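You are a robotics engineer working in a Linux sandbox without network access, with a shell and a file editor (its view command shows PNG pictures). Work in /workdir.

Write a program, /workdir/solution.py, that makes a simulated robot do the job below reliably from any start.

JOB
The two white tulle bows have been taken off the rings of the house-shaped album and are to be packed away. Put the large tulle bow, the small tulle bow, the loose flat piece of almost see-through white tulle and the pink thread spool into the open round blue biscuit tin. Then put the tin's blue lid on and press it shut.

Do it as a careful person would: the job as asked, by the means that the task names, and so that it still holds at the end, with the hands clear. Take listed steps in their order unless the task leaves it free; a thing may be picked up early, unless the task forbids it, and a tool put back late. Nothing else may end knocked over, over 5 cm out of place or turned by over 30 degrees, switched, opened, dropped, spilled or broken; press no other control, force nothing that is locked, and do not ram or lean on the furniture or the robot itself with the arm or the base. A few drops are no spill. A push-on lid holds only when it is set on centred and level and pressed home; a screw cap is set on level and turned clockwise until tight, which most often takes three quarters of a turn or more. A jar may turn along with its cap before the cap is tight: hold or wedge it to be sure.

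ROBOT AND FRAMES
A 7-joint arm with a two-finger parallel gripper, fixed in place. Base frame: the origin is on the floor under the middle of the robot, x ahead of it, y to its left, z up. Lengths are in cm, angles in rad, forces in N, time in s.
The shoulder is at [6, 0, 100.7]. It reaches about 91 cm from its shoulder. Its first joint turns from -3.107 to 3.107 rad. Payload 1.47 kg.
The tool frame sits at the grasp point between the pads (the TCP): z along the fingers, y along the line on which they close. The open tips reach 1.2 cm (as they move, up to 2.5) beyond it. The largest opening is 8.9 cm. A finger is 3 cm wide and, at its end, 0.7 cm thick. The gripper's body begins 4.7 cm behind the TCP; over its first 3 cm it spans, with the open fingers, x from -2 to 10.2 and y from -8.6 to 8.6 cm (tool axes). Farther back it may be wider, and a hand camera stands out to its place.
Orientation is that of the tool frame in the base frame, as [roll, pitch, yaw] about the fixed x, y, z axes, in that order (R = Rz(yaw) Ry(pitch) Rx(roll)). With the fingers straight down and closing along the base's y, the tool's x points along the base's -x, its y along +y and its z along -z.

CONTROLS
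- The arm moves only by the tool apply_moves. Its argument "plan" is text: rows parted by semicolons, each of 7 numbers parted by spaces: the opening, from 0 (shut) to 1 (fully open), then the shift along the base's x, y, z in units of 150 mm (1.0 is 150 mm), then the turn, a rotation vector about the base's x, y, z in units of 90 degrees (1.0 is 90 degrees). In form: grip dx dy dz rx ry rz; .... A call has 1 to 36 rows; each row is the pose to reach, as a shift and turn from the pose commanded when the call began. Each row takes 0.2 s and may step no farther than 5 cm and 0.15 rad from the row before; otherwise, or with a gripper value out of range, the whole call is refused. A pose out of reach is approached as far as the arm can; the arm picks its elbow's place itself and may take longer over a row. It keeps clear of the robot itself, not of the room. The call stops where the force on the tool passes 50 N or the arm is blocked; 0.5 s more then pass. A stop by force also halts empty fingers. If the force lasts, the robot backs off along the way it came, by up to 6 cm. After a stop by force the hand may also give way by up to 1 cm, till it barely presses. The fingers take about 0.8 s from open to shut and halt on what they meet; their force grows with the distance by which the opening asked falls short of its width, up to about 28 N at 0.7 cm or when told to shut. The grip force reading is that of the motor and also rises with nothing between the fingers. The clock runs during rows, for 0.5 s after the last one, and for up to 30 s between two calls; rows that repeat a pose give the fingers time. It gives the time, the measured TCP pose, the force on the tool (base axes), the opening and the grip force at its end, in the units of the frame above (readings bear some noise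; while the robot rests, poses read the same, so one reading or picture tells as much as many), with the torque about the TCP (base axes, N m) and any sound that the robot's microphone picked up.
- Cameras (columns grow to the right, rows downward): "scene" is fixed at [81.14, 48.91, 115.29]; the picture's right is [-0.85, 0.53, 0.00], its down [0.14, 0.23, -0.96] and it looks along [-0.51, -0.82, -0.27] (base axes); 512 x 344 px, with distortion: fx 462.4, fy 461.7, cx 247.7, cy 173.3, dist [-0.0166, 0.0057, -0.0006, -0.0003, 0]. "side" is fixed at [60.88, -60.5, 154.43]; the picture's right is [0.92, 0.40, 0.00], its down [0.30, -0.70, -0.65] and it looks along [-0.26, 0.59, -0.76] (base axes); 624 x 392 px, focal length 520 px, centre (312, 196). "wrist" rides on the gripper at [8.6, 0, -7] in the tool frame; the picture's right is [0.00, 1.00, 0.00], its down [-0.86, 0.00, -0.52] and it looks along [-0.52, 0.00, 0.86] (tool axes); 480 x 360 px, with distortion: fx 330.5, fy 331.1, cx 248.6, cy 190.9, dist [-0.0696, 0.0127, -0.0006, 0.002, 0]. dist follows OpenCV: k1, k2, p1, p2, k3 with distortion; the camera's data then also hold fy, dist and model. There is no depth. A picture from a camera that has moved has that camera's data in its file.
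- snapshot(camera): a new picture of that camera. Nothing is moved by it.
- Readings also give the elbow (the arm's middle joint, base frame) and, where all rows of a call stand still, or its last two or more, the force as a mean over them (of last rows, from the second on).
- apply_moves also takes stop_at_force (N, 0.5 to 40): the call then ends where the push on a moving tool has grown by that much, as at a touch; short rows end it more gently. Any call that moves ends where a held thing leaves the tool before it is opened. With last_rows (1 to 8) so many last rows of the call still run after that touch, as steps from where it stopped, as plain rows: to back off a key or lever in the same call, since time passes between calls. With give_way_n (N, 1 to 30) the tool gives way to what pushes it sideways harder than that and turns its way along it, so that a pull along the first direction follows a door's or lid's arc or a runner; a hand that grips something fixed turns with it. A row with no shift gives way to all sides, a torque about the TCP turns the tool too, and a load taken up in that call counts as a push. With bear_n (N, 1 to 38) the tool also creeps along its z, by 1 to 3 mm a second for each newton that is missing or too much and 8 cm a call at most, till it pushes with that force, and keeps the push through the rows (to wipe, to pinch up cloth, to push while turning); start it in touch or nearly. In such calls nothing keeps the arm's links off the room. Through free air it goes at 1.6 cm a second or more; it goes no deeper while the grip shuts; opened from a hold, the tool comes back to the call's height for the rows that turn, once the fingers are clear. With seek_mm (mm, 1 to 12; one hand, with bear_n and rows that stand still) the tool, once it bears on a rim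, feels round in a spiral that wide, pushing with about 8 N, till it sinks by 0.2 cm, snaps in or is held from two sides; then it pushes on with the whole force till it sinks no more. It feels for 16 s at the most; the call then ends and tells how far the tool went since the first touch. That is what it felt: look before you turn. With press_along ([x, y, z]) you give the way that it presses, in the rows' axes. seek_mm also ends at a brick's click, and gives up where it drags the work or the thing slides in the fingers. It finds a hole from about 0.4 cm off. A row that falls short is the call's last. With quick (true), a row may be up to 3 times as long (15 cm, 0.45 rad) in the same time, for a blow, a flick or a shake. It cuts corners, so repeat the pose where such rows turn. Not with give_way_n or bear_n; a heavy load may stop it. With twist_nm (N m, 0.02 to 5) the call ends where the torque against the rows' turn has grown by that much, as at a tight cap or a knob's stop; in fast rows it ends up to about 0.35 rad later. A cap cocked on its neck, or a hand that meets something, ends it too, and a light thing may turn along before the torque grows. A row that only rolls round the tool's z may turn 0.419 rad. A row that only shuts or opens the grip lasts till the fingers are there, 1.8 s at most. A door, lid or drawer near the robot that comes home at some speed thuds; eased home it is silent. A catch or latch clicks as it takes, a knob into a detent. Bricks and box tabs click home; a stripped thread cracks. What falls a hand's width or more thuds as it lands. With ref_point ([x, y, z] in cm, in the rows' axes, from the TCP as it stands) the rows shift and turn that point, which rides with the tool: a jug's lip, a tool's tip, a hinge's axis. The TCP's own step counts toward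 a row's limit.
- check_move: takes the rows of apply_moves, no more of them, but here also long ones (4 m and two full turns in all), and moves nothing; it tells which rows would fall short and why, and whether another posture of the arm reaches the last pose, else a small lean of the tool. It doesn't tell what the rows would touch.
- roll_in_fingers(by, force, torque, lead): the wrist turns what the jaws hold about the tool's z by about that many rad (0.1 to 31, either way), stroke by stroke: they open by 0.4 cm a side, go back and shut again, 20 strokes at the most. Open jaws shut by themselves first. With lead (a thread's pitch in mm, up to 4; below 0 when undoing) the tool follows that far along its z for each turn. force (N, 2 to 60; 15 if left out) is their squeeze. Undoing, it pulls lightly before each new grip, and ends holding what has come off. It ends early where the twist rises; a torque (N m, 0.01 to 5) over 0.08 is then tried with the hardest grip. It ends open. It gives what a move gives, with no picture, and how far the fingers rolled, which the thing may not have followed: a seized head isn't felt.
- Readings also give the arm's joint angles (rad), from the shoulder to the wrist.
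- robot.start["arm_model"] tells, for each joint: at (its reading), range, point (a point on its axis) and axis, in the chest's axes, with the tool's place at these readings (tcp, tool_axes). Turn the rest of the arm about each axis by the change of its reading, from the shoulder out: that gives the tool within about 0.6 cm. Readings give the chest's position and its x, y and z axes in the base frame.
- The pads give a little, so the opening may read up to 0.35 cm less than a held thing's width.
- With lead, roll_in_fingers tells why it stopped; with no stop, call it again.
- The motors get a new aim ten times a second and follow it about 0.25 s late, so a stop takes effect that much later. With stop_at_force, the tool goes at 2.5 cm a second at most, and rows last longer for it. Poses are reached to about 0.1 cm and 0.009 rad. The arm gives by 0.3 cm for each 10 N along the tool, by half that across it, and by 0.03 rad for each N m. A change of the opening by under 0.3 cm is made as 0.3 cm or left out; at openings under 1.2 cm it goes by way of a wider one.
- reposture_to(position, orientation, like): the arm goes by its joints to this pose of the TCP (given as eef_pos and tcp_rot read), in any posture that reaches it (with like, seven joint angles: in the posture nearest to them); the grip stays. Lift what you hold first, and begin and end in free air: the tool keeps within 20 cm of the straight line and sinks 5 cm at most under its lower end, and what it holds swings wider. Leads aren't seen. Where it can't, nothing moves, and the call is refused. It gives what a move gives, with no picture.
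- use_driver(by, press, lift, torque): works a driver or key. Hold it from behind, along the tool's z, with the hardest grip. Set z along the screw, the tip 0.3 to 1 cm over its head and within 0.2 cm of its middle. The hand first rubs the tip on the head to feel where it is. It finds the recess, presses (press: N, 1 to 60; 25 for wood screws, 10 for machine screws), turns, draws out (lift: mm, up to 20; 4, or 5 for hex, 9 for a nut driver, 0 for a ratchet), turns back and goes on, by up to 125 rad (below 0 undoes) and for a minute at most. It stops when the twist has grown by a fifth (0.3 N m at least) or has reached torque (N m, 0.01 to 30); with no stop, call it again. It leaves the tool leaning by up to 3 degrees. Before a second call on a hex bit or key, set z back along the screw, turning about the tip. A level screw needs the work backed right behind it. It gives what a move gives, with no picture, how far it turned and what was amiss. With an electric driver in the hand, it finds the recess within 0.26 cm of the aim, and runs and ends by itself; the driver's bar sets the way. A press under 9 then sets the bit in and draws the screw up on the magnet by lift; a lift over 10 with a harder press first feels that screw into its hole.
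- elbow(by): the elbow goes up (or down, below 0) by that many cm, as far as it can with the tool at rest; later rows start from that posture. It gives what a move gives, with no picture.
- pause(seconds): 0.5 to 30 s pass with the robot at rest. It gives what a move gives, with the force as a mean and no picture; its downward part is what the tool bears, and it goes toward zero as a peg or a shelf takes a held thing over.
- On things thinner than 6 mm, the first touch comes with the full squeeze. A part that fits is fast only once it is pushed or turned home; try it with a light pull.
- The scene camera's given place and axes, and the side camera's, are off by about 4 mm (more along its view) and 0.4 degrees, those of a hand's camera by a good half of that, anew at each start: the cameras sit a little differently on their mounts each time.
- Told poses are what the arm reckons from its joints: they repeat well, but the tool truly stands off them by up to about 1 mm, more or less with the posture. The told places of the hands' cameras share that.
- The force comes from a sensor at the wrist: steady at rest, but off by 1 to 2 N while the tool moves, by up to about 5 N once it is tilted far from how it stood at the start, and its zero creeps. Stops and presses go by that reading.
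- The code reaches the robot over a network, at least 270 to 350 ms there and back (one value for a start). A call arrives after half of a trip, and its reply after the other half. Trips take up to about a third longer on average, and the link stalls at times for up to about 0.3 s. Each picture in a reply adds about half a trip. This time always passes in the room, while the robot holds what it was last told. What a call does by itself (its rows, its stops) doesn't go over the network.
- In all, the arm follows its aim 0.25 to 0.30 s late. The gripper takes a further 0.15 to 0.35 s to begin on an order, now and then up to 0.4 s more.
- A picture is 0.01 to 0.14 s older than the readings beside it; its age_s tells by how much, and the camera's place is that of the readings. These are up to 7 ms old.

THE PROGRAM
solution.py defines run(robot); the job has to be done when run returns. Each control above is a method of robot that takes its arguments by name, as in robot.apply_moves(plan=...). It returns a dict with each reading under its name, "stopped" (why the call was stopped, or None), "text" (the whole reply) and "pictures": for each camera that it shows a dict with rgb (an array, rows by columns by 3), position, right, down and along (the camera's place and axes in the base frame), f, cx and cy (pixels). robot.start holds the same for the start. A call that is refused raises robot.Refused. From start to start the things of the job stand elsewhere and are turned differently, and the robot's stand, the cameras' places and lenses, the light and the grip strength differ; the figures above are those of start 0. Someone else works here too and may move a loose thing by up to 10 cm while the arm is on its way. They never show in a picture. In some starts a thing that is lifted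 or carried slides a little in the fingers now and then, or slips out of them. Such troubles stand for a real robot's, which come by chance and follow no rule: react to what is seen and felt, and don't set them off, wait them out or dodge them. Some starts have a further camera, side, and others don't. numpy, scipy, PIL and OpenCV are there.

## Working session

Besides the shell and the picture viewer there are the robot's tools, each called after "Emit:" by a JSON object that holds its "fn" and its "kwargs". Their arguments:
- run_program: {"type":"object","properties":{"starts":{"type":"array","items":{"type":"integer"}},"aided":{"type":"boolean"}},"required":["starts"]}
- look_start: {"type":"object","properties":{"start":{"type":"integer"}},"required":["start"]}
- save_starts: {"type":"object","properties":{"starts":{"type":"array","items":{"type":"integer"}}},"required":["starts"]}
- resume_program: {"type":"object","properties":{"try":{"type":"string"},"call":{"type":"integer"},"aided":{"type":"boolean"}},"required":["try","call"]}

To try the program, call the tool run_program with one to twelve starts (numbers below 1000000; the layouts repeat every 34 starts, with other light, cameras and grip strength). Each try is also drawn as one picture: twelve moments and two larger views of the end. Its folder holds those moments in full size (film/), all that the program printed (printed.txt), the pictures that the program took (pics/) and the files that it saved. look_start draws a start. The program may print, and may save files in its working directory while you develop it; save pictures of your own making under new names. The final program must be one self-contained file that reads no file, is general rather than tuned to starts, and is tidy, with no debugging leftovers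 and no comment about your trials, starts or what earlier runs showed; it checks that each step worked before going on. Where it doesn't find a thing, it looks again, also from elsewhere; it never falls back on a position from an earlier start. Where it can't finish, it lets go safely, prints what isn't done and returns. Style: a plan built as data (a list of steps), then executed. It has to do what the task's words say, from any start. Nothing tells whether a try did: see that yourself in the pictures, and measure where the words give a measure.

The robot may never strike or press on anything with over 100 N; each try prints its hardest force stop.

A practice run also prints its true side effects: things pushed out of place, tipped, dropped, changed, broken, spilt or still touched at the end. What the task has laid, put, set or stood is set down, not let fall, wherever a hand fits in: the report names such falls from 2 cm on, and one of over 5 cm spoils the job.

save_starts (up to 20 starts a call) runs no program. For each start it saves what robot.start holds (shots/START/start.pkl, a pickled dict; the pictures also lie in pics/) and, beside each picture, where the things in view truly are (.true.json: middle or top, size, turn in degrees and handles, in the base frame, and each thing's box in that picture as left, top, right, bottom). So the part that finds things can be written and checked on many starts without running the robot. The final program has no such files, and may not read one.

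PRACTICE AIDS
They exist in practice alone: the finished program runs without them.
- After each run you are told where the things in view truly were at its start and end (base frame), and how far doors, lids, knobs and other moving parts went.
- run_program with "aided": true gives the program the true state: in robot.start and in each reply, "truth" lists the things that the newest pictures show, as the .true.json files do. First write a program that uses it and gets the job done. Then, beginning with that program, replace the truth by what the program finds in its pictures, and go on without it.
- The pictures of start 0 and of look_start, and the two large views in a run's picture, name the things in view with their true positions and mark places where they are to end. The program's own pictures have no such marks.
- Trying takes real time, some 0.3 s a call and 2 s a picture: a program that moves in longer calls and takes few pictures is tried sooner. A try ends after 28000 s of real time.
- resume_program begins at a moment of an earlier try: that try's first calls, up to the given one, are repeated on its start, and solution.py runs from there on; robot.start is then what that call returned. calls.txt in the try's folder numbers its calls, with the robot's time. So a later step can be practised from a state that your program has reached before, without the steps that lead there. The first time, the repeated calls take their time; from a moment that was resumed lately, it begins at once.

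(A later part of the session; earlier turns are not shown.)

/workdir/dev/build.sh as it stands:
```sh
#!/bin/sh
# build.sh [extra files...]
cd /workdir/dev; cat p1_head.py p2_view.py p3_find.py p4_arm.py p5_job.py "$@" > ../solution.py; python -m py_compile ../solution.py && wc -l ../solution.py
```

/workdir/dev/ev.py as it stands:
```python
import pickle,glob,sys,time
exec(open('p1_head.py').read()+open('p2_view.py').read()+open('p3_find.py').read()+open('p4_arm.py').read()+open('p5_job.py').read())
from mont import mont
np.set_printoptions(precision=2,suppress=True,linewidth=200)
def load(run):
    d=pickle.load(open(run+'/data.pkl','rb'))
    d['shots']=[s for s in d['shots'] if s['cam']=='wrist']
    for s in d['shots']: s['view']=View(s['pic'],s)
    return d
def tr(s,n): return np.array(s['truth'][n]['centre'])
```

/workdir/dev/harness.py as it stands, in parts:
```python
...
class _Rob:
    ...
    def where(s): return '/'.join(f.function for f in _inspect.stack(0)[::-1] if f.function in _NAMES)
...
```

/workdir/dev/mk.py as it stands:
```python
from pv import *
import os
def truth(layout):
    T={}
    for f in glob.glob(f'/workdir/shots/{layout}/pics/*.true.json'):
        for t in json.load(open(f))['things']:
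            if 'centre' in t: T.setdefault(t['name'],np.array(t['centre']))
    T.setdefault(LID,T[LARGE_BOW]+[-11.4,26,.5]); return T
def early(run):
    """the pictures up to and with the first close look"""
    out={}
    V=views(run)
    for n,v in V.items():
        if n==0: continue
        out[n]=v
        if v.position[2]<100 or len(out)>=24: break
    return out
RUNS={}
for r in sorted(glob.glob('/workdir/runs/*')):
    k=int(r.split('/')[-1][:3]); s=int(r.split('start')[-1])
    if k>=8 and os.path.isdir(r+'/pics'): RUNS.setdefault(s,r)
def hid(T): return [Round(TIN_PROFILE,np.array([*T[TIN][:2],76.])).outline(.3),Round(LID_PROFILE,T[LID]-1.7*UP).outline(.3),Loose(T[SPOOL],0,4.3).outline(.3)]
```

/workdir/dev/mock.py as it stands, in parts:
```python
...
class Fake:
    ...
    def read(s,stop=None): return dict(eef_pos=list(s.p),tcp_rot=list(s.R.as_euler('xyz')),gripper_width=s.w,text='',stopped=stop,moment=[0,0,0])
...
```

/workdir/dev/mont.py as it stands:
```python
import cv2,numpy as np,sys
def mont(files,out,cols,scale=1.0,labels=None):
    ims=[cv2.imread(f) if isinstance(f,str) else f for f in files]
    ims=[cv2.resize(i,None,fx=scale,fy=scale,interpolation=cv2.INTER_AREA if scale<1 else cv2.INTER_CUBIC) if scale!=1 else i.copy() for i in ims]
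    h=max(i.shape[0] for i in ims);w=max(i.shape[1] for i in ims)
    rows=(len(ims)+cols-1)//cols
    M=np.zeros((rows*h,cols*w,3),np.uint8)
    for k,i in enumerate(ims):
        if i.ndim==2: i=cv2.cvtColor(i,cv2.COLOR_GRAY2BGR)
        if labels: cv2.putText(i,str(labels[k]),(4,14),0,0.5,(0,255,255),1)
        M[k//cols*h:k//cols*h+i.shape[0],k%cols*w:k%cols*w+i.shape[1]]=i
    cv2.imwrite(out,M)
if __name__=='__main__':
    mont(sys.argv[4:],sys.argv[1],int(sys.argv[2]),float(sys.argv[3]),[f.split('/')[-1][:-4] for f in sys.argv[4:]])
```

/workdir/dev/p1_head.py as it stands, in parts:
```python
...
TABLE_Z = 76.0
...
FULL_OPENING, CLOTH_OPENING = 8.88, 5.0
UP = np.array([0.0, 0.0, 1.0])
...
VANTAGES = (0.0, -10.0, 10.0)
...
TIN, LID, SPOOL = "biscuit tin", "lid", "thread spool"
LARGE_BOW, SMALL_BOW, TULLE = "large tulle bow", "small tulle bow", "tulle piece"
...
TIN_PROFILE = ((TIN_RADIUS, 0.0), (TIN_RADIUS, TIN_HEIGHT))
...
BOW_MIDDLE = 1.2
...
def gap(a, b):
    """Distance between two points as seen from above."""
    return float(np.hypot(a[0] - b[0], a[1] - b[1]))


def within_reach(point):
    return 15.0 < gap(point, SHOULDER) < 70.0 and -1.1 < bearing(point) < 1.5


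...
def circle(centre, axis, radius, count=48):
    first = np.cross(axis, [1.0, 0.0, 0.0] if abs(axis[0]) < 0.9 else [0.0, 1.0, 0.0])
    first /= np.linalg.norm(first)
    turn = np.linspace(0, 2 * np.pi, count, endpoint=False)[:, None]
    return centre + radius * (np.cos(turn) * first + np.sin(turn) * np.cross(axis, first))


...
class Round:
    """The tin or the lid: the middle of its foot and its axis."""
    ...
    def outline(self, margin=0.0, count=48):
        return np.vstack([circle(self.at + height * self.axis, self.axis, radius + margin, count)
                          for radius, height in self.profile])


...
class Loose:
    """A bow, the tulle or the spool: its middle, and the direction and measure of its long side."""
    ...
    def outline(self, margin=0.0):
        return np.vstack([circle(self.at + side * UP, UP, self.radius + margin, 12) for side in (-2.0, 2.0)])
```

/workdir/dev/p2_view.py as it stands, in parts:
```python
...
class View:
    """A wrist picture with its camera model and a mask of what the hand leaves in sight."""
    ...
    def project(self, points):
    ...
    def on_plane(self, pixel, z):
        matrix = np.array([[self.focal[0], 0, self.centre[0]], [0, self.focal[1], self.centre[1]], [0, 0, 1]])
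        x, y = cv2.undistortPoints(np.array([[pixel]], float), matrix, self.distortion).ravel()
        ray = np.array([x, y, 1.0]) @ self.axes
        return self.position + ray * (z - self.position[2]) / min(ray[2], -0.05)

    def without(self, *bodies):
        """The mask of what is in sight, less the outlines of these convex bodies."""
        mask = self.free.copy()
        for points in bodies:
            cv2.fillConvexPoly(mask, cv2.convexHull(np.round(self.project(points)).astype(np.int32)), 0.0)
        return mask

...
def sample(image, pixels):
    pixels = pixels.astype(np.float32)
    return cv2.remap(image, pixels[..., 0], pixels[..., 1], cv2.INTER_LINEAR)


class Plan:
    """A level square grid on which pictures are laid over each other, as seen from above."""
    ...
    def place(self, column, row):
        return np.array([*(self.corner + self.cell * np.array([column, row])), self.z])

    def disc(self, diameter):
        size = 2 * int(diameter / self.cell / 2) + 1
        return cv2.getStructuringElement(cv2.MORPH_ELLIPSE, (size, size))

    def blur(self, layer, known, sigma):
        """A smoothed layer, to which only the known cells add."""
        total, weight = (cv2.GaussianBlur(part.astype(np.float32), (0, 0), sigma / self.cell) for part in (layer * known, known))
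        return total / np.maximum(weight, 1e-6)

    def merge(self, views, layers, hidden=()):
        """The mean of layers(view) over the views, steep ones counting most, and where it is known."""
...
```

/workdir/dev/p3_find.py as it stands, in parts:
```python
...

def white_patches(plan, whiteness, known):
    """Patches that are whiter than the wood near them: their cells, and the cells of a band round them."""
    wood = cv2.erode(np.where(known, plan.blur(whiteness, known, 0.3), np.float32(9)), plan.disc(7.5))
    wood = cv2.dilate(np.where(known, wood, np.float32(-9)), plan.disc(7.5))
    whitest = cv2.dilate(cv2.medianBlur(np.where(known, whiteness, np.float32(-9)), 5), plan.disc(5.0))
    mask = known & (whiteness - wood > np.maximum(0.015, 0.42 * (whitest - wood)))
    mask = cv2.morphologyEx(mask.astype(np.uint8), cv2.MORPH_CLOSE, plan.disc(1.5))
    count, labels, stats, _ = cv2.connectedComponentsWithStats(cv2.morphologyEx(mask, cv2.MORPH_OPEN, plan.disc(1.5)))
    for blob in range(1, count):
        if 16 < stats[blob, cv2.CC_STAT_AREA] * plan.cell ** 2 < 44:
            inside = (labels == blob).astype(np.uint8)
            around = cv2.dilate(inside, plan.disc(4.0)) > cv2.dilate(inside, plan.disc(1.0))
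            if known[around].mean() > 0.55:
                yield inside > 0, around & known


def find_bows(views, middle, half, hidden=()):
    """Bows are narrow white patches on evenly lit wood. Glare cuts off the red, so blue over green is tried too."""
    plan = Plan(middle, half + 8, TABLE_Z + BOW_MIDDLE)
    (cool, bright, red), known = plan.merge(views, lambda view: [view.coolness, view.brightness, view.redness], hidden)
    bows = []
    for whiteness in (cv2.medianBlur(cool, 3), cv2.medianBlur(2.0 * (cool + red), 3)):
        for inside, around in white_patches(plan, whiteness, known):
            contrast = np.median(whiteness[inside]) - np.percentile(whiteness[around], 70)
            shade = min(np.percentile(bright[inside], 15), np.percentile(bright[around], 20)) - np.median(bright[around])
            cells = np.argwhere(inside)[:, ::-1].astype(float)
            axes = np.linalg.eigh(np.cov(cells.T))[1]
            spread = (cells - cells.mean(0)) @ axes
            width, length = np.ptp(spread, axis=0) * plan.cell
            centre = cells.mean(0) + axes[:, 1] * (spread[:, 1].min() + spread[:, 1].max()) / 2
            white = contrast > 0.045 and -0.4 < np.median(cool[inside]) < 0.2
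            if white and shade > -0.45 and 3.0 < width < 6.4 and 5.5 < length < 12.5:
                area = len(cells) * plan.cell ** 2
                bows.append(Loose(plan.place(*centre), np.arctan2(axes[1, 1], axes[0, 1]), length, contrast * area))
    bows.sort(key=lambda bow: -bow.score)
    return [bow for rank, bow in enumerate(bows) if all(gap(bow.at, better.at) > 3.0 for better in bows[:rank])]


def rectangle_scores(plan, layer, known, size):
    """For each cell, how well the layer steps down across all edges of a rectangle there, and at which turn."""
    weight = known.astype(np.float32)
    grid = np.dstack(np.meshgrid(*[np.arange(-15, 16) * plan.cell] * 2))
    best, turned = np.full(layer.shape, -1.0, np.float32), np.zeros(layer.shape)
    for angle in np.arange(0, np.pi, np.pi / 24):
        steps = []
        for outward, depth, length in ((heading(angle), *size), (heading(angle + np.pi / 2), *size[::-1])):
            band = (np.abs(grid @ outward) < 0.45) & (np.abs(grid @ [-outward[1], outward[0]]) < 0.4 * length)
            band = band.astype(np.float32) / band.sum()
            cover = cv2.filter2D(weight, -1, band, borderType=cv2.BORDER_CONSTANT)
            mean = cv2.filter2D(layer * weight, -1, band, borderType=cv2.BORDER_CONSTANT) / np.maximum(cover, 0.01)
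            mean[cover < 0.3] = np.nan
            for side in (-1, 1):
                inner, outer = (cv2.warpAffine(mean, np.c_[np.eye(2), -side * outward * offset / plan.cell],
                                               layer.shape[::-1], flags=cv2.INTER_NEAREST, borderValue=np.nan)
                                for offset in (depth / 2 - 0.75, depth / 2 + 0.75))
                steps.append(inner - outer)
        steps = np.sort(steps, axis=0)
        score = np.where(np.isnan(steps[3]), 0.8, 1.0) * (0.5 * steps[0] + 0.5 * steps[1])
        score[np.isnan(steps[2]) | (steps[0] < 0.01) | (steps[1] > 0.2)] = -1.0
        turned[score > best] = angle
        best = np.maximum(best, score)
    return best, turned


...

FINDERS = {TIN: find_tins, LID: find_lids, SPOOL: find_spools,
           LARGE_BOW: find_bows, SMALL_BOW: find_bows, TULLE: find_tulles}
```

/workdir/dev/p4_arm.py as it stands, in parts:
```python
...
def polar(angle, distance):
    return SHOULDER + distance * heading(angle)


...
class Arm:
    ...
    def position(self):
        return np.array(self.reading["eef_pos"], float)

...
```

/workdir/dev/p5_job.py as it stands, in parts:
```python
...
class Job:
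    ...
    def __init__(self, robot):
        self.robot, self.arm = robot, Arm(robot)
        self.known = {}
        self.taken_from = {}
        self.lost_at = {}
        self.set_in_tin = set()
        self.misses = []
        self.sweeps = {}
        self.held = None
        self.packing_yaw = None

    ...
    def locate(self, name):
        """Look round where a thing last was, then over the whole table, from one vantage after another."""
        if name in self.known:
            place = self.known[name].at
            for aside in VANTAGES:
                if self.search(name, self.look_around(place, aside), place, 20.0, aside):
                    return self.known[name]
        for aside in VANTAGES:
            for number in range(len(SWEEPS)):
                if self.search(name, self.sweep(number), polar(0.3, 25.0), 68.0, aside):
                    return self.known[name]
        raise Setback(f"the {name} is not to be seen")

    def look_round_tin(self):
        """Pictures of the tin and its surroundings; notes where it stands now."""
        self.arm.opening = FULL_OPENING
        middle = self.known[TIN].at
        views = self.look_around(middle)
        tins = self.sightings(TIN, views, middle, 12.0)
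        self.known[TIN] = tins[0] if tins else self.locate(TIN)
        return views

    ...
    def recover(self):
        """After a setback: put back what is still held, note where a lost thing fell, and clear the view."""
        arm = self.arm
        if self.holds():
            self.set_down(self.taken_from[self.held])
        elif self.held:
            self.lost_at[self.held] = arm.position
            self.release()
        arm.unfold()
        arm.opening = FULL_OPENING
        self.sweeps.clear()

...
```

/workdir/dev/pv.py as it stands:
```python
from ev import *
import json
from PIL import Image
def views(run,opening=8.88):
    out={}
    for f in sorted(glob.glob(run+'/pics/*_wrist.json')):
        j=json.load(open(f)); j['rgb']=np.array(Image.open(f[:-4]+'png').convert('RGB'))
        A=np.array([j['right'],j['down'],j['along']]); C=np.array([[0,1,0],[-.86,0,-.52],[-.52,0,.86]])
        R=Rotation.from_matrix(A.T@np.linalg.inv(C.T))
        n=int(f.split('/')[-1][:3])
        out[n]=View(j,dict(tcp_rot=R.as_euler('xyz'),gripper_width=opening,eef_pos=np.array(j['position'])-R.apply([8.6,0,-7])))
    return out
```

View /workdir/dev/m.png

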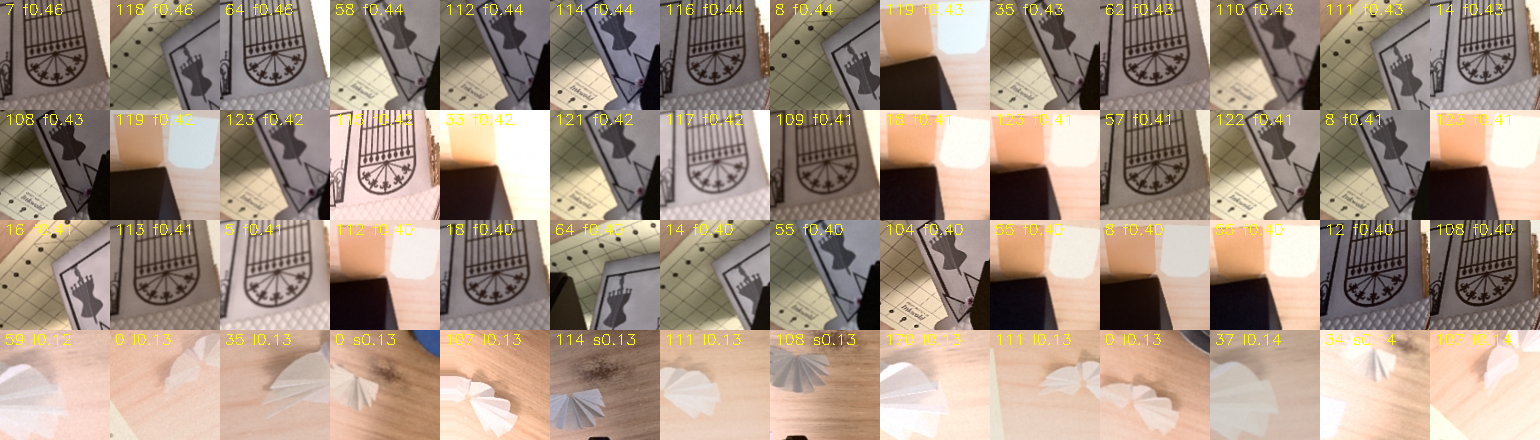

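```bash
cd /workdir/dev; cp p3_find.py p3_find.bak2; python - <<'E'
s=open('p3_find.py').read()
def rep(a,b):
    global s
    assert s.count(a)==1,a
    s=s.replace(a,b)
a=s.index('def white_patches'); b=s.index('def rectangle_scores')
new='''def white_patches(plan, whiteness, known):
    """Patches that are whiter than the wood near them: their cells, and the cells of a band round them.

    They are cut out at several levels, since at a low one a patch may run into the glare beside it.
    """
    wood = cv2.erode(np.where(known, plan.blur(whiteness, known, 0.3), np.float32(9)), plan.disc(7.5))
    wood = cv2.dilate(np.where(known, wood, np.float32(-9)), plan.disc(7.5))
    whitest = cv2.dilate(cv2.medianBlur(np.where(known, whiteness, np.float32(-9)), 5), plan.disc(5.0))
    for least, share in LEVELS:
        mask = known & (whiteness - wood > np.maximum(least, share * (whitest - wood)))
        mask = cv2.morphologyEx(mask.astype(np.uint8), cv2.MORPH_CLOSE, plan.disc(1.5))
        count, labels, stats, _ = cv2.connectedComponentsWithStats(cv2.morphologyEx(mask, cv2.MORPH_OPEN, plan.disc(1.5)))
        for blob in range(1, count):
            if 16 < stats[blob, cv2.CC_STAT_AREA] * plan.cell ** 2 < 44:
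                inside = (labels == blob).astype(np.uint8)
                around = cv2.dilate(inside, plan.disc(4.0)) > cv2.dilate(inside, plan.disc(1.0))
                if known[around].mean() > 0.55:
                    yield inside > 0, around & known


def pleating(view, place, hidden):
    """How clearly lines fan out from a point near this place. The wood's grain runs one way and cancels out."""
    plan = Plan(place, 5.5, place[2], 0.1)
    (bright,), known = plan.merge([view], lambda view: [view.brightness], hidden)
    down, across = np.gradient(cv2.GaussianBlur(bright, (0, 0), 0.7), plan.cell)
    slope = (across + 1j * down) * cv2.erode(known.astype(np.uint8), plan.disc(0.8))
    lines = slope ** 2 / (np.abs(slope) ** 2 + 0.05 ** 2)
    steps = np.arange(-24, 25) * plan.cell
    spokes = steps + 1j * steps[:, None]
    ring = (0.6 < np.abs(spokes)) & (np.abs(spokes) < 2.4)
    fan = -np.exp(2j * np.angle(spokes)) * ring / ring.sum()
    votes = sum(cv2.filter2D(part(lines), -1, part(fan)) for part in (np.real, np.imag))
    return votes[np.linalg.norm(plan.points - place, axis=2) < 2.8].max()


def find_bows(views, middle, half, hidden=()):
    """Bows are narrow, white, pleated patches on the wood. Glare cuts off the red, so blue over green is tried too."""
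    plan = Plan(middle, half + 8, TABLE_Z + BOW_MIDDLE)
    (cool, bright, red), known = plan.merge(views, lambda view: [view.coolness, view.brightness, view.redness], hidden)
    bows = []
    for whiteness in (cv2.medianBlur(cool, 3), cv2.medianBlur(2.0 * (cool + red), 3)):
        for inside, around in white_patches(plan, whiteness, known):
            contrast = np.median(whiteness[inside]) - np.percentile(whiteness[around], 70)
            shade = min(np.percentile(bright[inside], 15), np.percentile(bright[around], 20)) - np.median(bright[around])
            cells = np.argwhere(inside)[:, ::-1].astype(float)
            axes = np.linalg.eigh(np.cov(cells.T))[1]
            spread = (cells - cells.mean(0)) @ axes
            width, length = np.ptp(spread, axis=0) * plan.cell
            centre = cells.mean(0) + axes[:, 1] * (spread[:, 1].min() + spread[:, 1].max()) / 2
            white = contrast > CONTRAST and -0.4 < np.median(cool[inside]) < 0.2
            if white and shade > -0.45 and 3.0 < width < 6.4 and 5.5 < length < 12.5:
                area = len(cells) * plan.cell ** 2
                bows.append(Loose(plan.place(*centre), np.arctan2(axes[1, 1], axes[0, 1]), length, contrast * area))
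    bows.sort(key=lambda bow: -bow.score)
    bows = [bow for rank, bow in enumerate(bows) if all(gap(bow.at, better.at) > 3.0 for better in bows[:rank])]
    return [bow for bow in bows if any(pleating(view, bow.at, hidden) > PLEAT for view in views)]


'''
s=s[:a]+new+s[b:]
open('p3_find.py','w').write(s)
E
cat > t18.py <<'E'
from mk import *
import ev
from multiprocessing import Pool
VAR=[(((.015,.42),),.045),(((.015,.42),(.04,.42)),.045),(((.015,.42),(.015,.58)),.045),(((.015,.42),(.04,.5)),.045),(((.015,.42),(.04,.42),(.06,.55)),.045),(((.015,.42),(.04,.42),(.06,.55)),.02)]
def allearly(run):
    V=views(run); out={}
    for n,v in V.items():
        if n==0: continue
        out[n]=v
        if v.position[2]<100 or len(out)>=40: break
    return out
def work(a):
    s,run=a; T=truth(s%34); H=hid(T); out=[]; E=allearly(run)
    sets=[(n,[v],v.on_plane((240,170),77),18) for n,v in E.items()]+[('sweep',list(E.values())[:10],polar(.3,25),68)]
    for i,(lv,c) in enumerate(VAR):
        ev.LEVELS,ev.CONTRAST,ev.PLEAT=lv,c,-1
        for n,vs,mid,half in sets:
            B=[b for b in find_bows(vs,mid,half,H) if within_reach(b.at)]; v=vs[0]
            pl=lambda b:max(pleating(v,b.at,H) for v in vs)
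            for name in (LARGE_BOW,SMALL_BOW):
                px=v.project(circle(T[name],UP,4.5,12))
                if n=='sweep' or (sample(v.without(*H),px[None]).min()>.9 and np.abs(v.project(T[name])-[248,170]).max()<150):
                    f=[b for b in B if gap(b.at,T[name])<3]
                    out.append((i,s,n,name[0],(pl(f[0]),gap(f[0].at,T[name]),f[0].length) if f else None,T[name]))
            for b in B:
                if min(gap(b.at,T[LARGE_BOW]),gap(b.at,T[SMALL_BOW]))>3: out.append((i,s,n,'f',(pl(b),min(gap(b.at,T[LARGE_BOW]),gap(b.at,T[SMALL_BOW])),b.score),b.at))
    return out
if __name__=='__main__':
    with Pool(2) as p: R=sum(p.map(work,list(RUNS.items()),1),[])
    pickle.dump(R,open('fan3.pkl','wb'))
    for i in range(len(VAR)):
        print(VAR[i])
        for sw in (False,True):
            line=''
            for kind in 'lsf':
                X=[r for r in R if r[0]==i and r[3]==kind and (r[2]=='sweep')==sw]; P=np.array([r[4] for r in X if r[4]])
                line+=f' | {kind} {len(X)} >t {[int((P[:,0]>t).sum()) for t in (0,.15,.17,.19,.21)]}'+(f' err>1.3:{(P[:,1]>1.3).sum()}' if kind!='f' else '')
            print('  sweep' if sw else '  view ',line)
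E
time OMP_NUM_THREADS=1 python t18.py
```

```text
(((0.015, 0.42),), 0.045)
  view   | l 207 >t [197, 194, 191, 181, 171] err>1.3:1 | s 177 >t [174, 173, 171, 167, 164] err>1.3:0 | f 235 >t [235, 53, 33, 20, 16]
  sweep  | l 51 >t [51, 51, 50, 50, 48] err>1.3:1 | s 51 >t [51, 51, 50, 50, 49] err>1.3:0 | f 10 >t [10, 7, 4, 2, 1]
(((0.015, 0.42), (0.04, 0.42)), 0.045)
  view   | l 207 >t [198, 194, 191, 181, 171] err>1.3:1 | s 177 >t [175, 174, 172, 168, 165] err>1.3:0 | f 305 >t [305, 64, 39, 23, 17]
  sweep  | l 51 >t [51, 51, 50, 50, 48] err>1.3:1 | s 51 >t [51, 51, 50, 50, 49] err>1.3:0 | f 21 >t [21, 10, 6, 2, 1]
(((0.015, 0.42), (0.015, 0.58)), 0.045)
  view   | l 207 >t [203, 200, 197, 187, 176] err>1.3:3 | s 177 >t [175, 174, 172, 168, 165] err>1.3:0 | f 370 >t [370, 72, 45, 29, 23]
  sweep  | l 51 >t [51, 51, 50, 50, 48] err>1.3:1 | s 51 >t [51, 51, 50, 50, 49] err>1.3:0 | f 43 >t [43, 22, 15, 11, 4]
(((0.015, 0.42), (0.04, 0.5)), 0.045)
  view   | l 207 >t [204, 200, 197, 187, 176] err>1.3:1 | s 177 >t [175, 174, 172, 168, 165] err>1.3:0 | f 352 >t [352, 76, 49, 27, 22]
  sweep  | l 51 >t [51, 51, 50, 50, 48] err>1.3:1 | s 51 >t [51, 51, 50, 50, 49] err>1.3:0 | f 31 >t [31, 16, 11, 8, 5]
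(((0.015, 0.42), (0.04, 0.42), (0.06, 0.55)), 0.045)
  view   | l 207 >t [204, 200, 197, 187, 176] err>1.3:2 | s 177 >t [175, 174, 172, 168, 165] err>1.3:0 | f 399 >t [399, 86, 56, 36, 26]
  sweep  | l 51 >t [51, 51, 50, 50, 48] err>1.3:1 | s 51 >t [51, 51, 50, 50, 49] err>1.3:0 | f 52 >t [52, 26, 18, 12, 7]
(((0.015, 0.42), (0.04, 0.42), (0.06, 0.55)), 0.02)
  view   | l 207 >t [205, 201, 198, 188, 177] err>1.3:3 | s 177 >t [175, 174, 172, 168, 165] err>1.3:0 | f 1153 >t [1153, 197, 100, 56, 35]
  sweep  | l 51 >t [51, 51, 50, 50, 48] err>1.3:1 | s 51 >t [51, 51, 50, 50, 49] err>1.3:0 | f 127 >t [127, 50, 34, 22, 13]
real	4m22.052s
user	8m18.939s
sys	0m13.131s
```

```bash
cd /workdir/dev; cat > t19.py <<'E'
from mk import *
R=[r for r in pickle.load(open('fan3.pkl','rb')) if r[0]==3]
F=sorted([r for r in R if r[3]=='f' and r[4][0]>.15],key=lambda r:-r[4][0])
M=[r for r in R if r[3]!='f' and (not r[4] or r[4][0]<=.15)]
print('sweep false',[(r[1],r[5][:2].round().tolist(),np.round(r[4],2).tolist()) for r in F if r[2]=='sweep'])
C={}
def crop(r):
    if r[1] not in C: C[r[1]]=views(RUNS[r[1]])
    v=C[r[1]][r[2]]
    return cv2.resize(cv2.getRectSubPix(v.rgb[...,::-1].astype(np.uint8).copy(),(140,140),tuple(map(float,v.project(r[5])))),(110,110))
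X=[r for r in F if r[2]!='sweep'][:56]+[r for r in M if r[2]!='sweep']
mont([crop(r) for r in X],'m.png',14,1.0,['%d %s%.2f'%(r[1],r[3],r[4][0] if r[4] else 0) for r in X])
print([(r[1],r[2],r[3]) for r in M])
E
python t19.py
```

```text
bash:  6313 Killed                     python t19.py
```

View /workdir/dev/m.png

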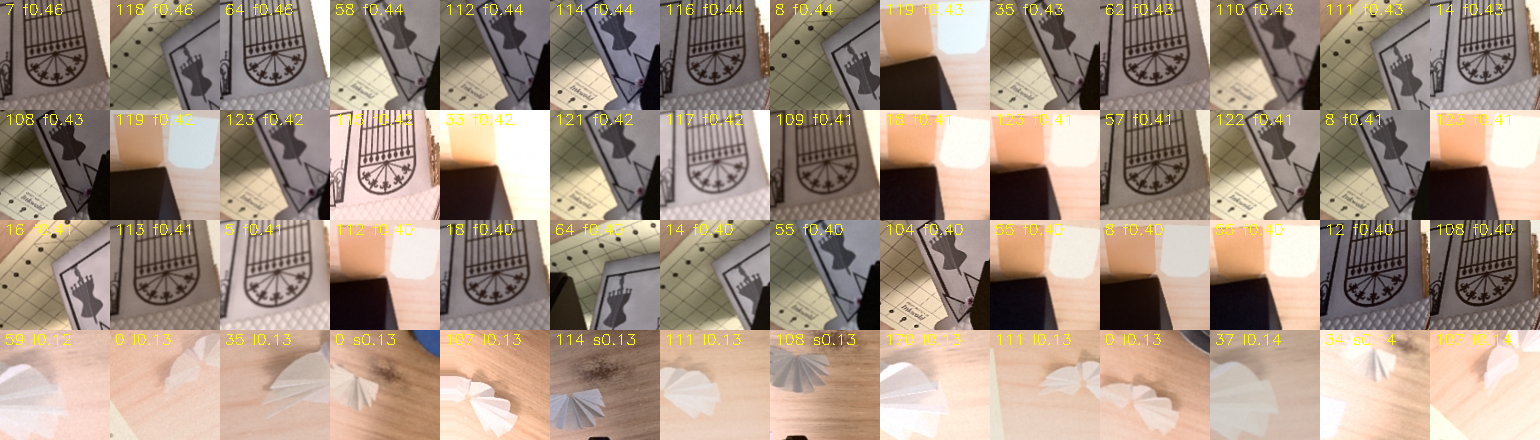

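```bash
cd /workdir/dev; sed -i 's/^def views(run,opening=8.88):/def views(run,opening=8.88,only=None):/; s/^        j=json.load(open(f)); j/        if only is not None and int(f.split("\/")[-1][:3]) not in only: continue\n&/' pv.py; python - <<'E'
s=open('t19.py').read()
s=s.replace("    if r[1] not in C: C[r[1]]=views(RUNS[r[1]])\n    v=C[r[1]][r[2]]\n","    v=views(RUNS[r[1]],only=[r[2]])[r[2]]\n")
open('t19.py','w').write(s)
E
python t19.py
```

```text
sweep false [(66, [14.0, 44.0], [0.23, 51.36, 1.8]), (64, [14.0, 45.0], [0.23, 48.54, 1.6]), (117, [8.0, 25.0], [0.22, 48.87, 12.22]), (103, [16.0, -16.0], [0.22, 44.91, 3.57]), (26, [58.0, -18.0], [0.22, 31.03, 2.06]), (33, [8.0, 26.0], [0.21, 46.89, 9.18]), (106, [16.0, -16.0], [0.2, 42.16, 3.32]), (54, [8.0, 25.0], [0.19, 45.17, 12.74]), (34, [25.0, 37.0], [0.18, 70.54, 2.36]), (204, [25.0, 37.0], [0.18, 70.7, 1.79]), (115, [8.0, 25.0], [0.17, 49.75, 10.38]), (12, [8.0, 25.0], [0.17, 44.97, 7.54]), (22, [47.0, -1.0], [0.16, 15.43, 1.81]), (119, [41.0, -8.0], [0.16, 18.32, 3.11]), (170, [8.0, 26.0], [0.16, 68.9, 5.14]), (170, [25.0, 38.0], [0.15, 70.82, 1.84])]
[(33, 69, 's'), (33, 95, 'l'), (34, 48, 'l'), (64, 46, 'l'), (102, 18, 'l'), (102, 42, 's'), (102, 53, 'l'), (115, 39, 'l'), (115, 44, 'l'), (117, 29, 's')]
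```

View /workdir/dev/m.png

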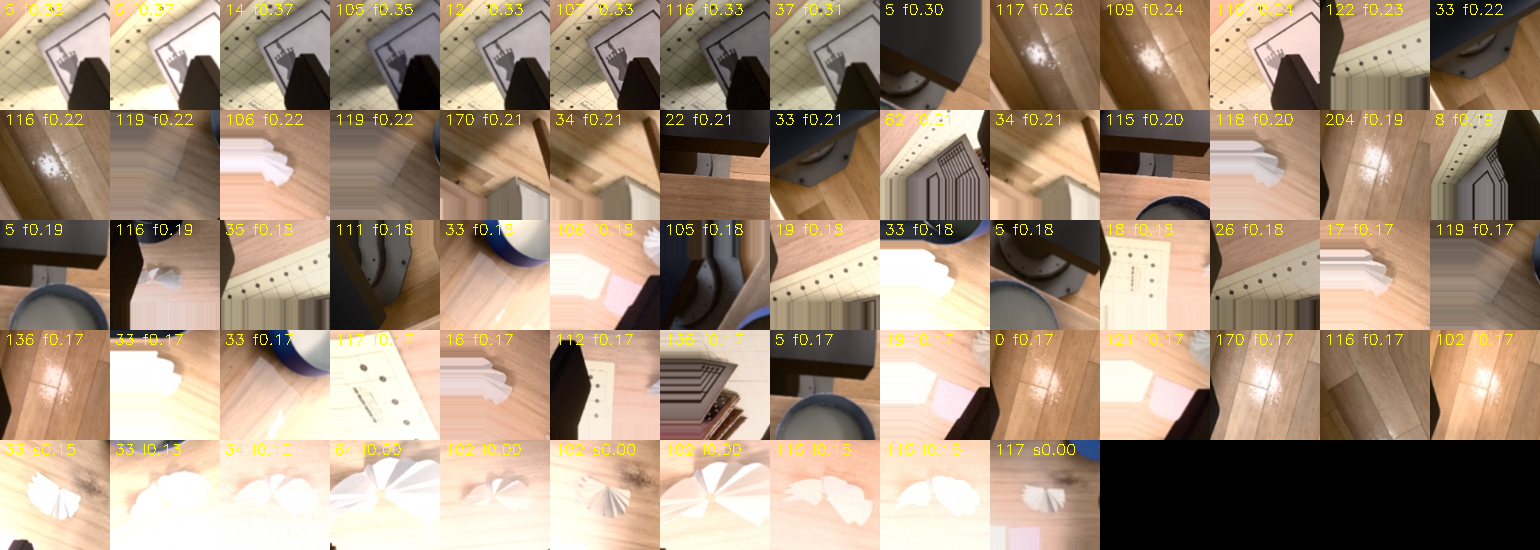

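```bash
cd /workdir/dev; cat > t20.py <<'E'
from mk import *
R=[r for r in pickle.load(open('fan3.pkl','rb')) if r[0]==3 and r[4]]
for k in 'lsf':
    for sw in (0,1):
        P=np.array([r[4][0] for r in R if r[3]==k and (r[2]=='sweep')==sw]); print(k,sw,len(P),[int((P>t).sum()) for t in (.11,.12,.13,.14,.15)])
print([(r[2],r[5][:2].round(),round(float(r[4][0]),3)) for r in R if r[1]==119 and r[3]=='f' and gap(r[5],(40,-6))<5])
B={'t':[],'f':[]}
for s in RUNS:
    X=[r for r in R if r[1]==s and r[2]!='sweep' and r[4][0]>.12]
    V=views(RUNS[s],only={r[2] for r in X})
    for r in X:
        v=V[r[2]]; px=v.project(np.vstack([circle(r[5],UP,q,12) for q in (.5,1,1.5)]))[None]; m=sample(v.free,px)>.99
        if m.any(): B['f' if r[3]=='f' else 't'].append(np.exp(np.median(sample(v.brightness,px)[m])))
for k in B: print(k,len(B[k]),np.percentile(B[k],[0,1,5,10,20,30,50]).round())
E
python t20.py
```

```text
l 0 204 [204, 204, 202, 202, 200]
l 1 51 [51, 51, 51, 51, 51]
s 0 175 [175, 175, 175, 175, 174]
s 1 51 [51, 51, 51, 51, 51]
f 0 352 [186, 153, 130, 100, 76]
f 1 31 [26, 24, 20, 18, 16]
[(6, array([41., -2.]), 0.22), (8, array([40., -7.]), 0.164), (11, array([40., -8.]), 0.147), (13, array([40., -8.]), 0.137), (18, array([41., -8.]), 0.153), (20, array([41., -7.]), 0.13), (28, array([40., -7.]), 0.148), (36, array([41., -7.]), 0.136), (41, array([41., -8.]), 0.14), (54, array([40., -7.]), 0.137), (57, array([41., -8.]), 0.122), (59, array([40., -8.]), 0.141), (61, array([39., -9.]), 0.136), (69, array([43., -8.]), 0.14), (71, array([43., -7.]), 0.137), (88, array([40., -2.]), 0.174), (90, array([40., -7.]), 0.157), (93, array([41., -8.]), 0.144), (95, array([40., -8.]), 0.137), (100, array([41., -8.]), 0.137), (102, array([41., -7.]), 0.141), ('sweep', array([41., -8.]),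 0.162)]
t 379 [126. 134. 152. 164. 177. 187. 204.]
f 153 [ 41.  50.  95. 118. 133. 152. 206.]
```

```bash
cd /workdir/dev; python - <<'E'
def rep(a,b):
    global s
    assert s.count(a)==1,a
    s=s.replace(a,b)
s=open('p3_find.py').read()
rep("in LEVELS:","in ((0.015, 0.42), (0.04, 0.5)):")
rep("They are cut out at several levels, since at a low one a patch may run into the glare beside it.","They are cut out at two levels, since at the lower one a patch may run into the glare beside it.")
rep("white = contrast > CONTRAST and -0.4 < np.median(cool[inside]) < 0.2","white = contrast > 0.045 and -0.4 < np.median(cool[inside]) < 0.2 and np.median(bright[inside]) > np.log(85)")
rep("> PLEAT for","> 0.15 for")
rep('''FINDERS = {TIN: find_tins, LID: find_lids, SPOOL: find_spools,
           LARGE_BOW: find_bows, SMALL_BOW: find_bows, TULLE: find_tulles}''','''# In the order of the search: what is found first can't be taken for one of the later things.
FINDERS = {TIN: find_tins, LID: find_lids, SPOOL: find_spools,
           TULLE: find_tulles, LARGE_BOW: find_bows, SMALL_BOW: find_bows}''')
open('p3_find.py','w').write(s)
s=open('p5_job.py').read()
rep("        self.sweeps = {}\n","        self.sweeps = {}\n        self.vantages = VANTAGES\n")
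s=s.replace("for aside in VANTAGES:","for aside in self.vantages:")
rep('''put back what is still held, note where a lost thing fell, and clear the view."""''','''put back what is still held, note where a lost thing fell, and get ready to look afresh."""''')
rep('''        arm.opening = FULL_OPENING
        self.sweeps.clear()
''','''        arm.opening = FULL_OPENING
        self.sweeps.clear()
        self.vantages = self.vantages[1:] + self.vantages[:1]
''')
open('p5_job.py','w').write(s)
E
./build.sh; cat > t21.py <<'E'
from ev import *
old={}; exec(open('p1_head.py').read()+open('p2_view.py').read()+open('p3_find.bak2').read(),old)
tot=np.zeros(3,int)
for run in sorted(glob.glob('../runs/01[34]_*')):
    d=pickle.load(open(run+'/data.pkl','rb')); first={}
    for s in d['shots']:
        if s['cam']!='wrist' or TIN not in s['truth']: continue
        for n in (LARGE_BOW,SMALL_BOW):
            if n not in s['truth']: continue
            p=tr(s,n); first.setdefault(n,p)
            if gap(p,first[n])<1.5 or gap(p,tr(s,TIN))<8 or p[2]>79: continue
            v=View(s['pic'],s); H=[Round(TIN_PROFILE,np.array([*tr(s,TIN)[:2],76.])).outline(.3)]
            if sample(v.without(*H),v.project(circle(p,UP,2.5,12))[None]).min()<.9: continue
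            a,b=([x for x in f([v],p,4,H) if gap(x.at,p)<3.5] for f in (old['find_bows'],find_bows))
            tot+=[1,bool(a),bool(b)]
            if bool(a)!=bool(b): print(run[8:],n,bool(a),bool(b),round(float(pleating(v,np.array([*p[:2],77.2]),H)),2))
print('views, old, new',tot)
E
python t21.py; python mock.py | tail -2
```

```text
1104 ../solution.py
013_start54 large tulle bow True False 0.15
014_start54 large tulle bow True False 0.15
014_start54 small tulle bow True False 0.11
014_start54 small tulle bow True False 0.12
014_start54 small tulle bow True False 0.11
014_start54 small tulle bow True False 0.13
views, old, new [31 30 24]
[50, 12, 89.0] False large tulle bow 11
False
```

```bash
cd /workdir/dev; sed -i 's/hidden) > 0.15 for view in views/hidden) > 0.12 for view in views/' p3_find.py; ./build.sh; python t21.py | tail -1; md5sum ../solution.py
```

```text
1104 ../solution.py
views, old, new [31 30 27]
05b87e40822bf6362066f706d7cbc24c  ../solution.py
```

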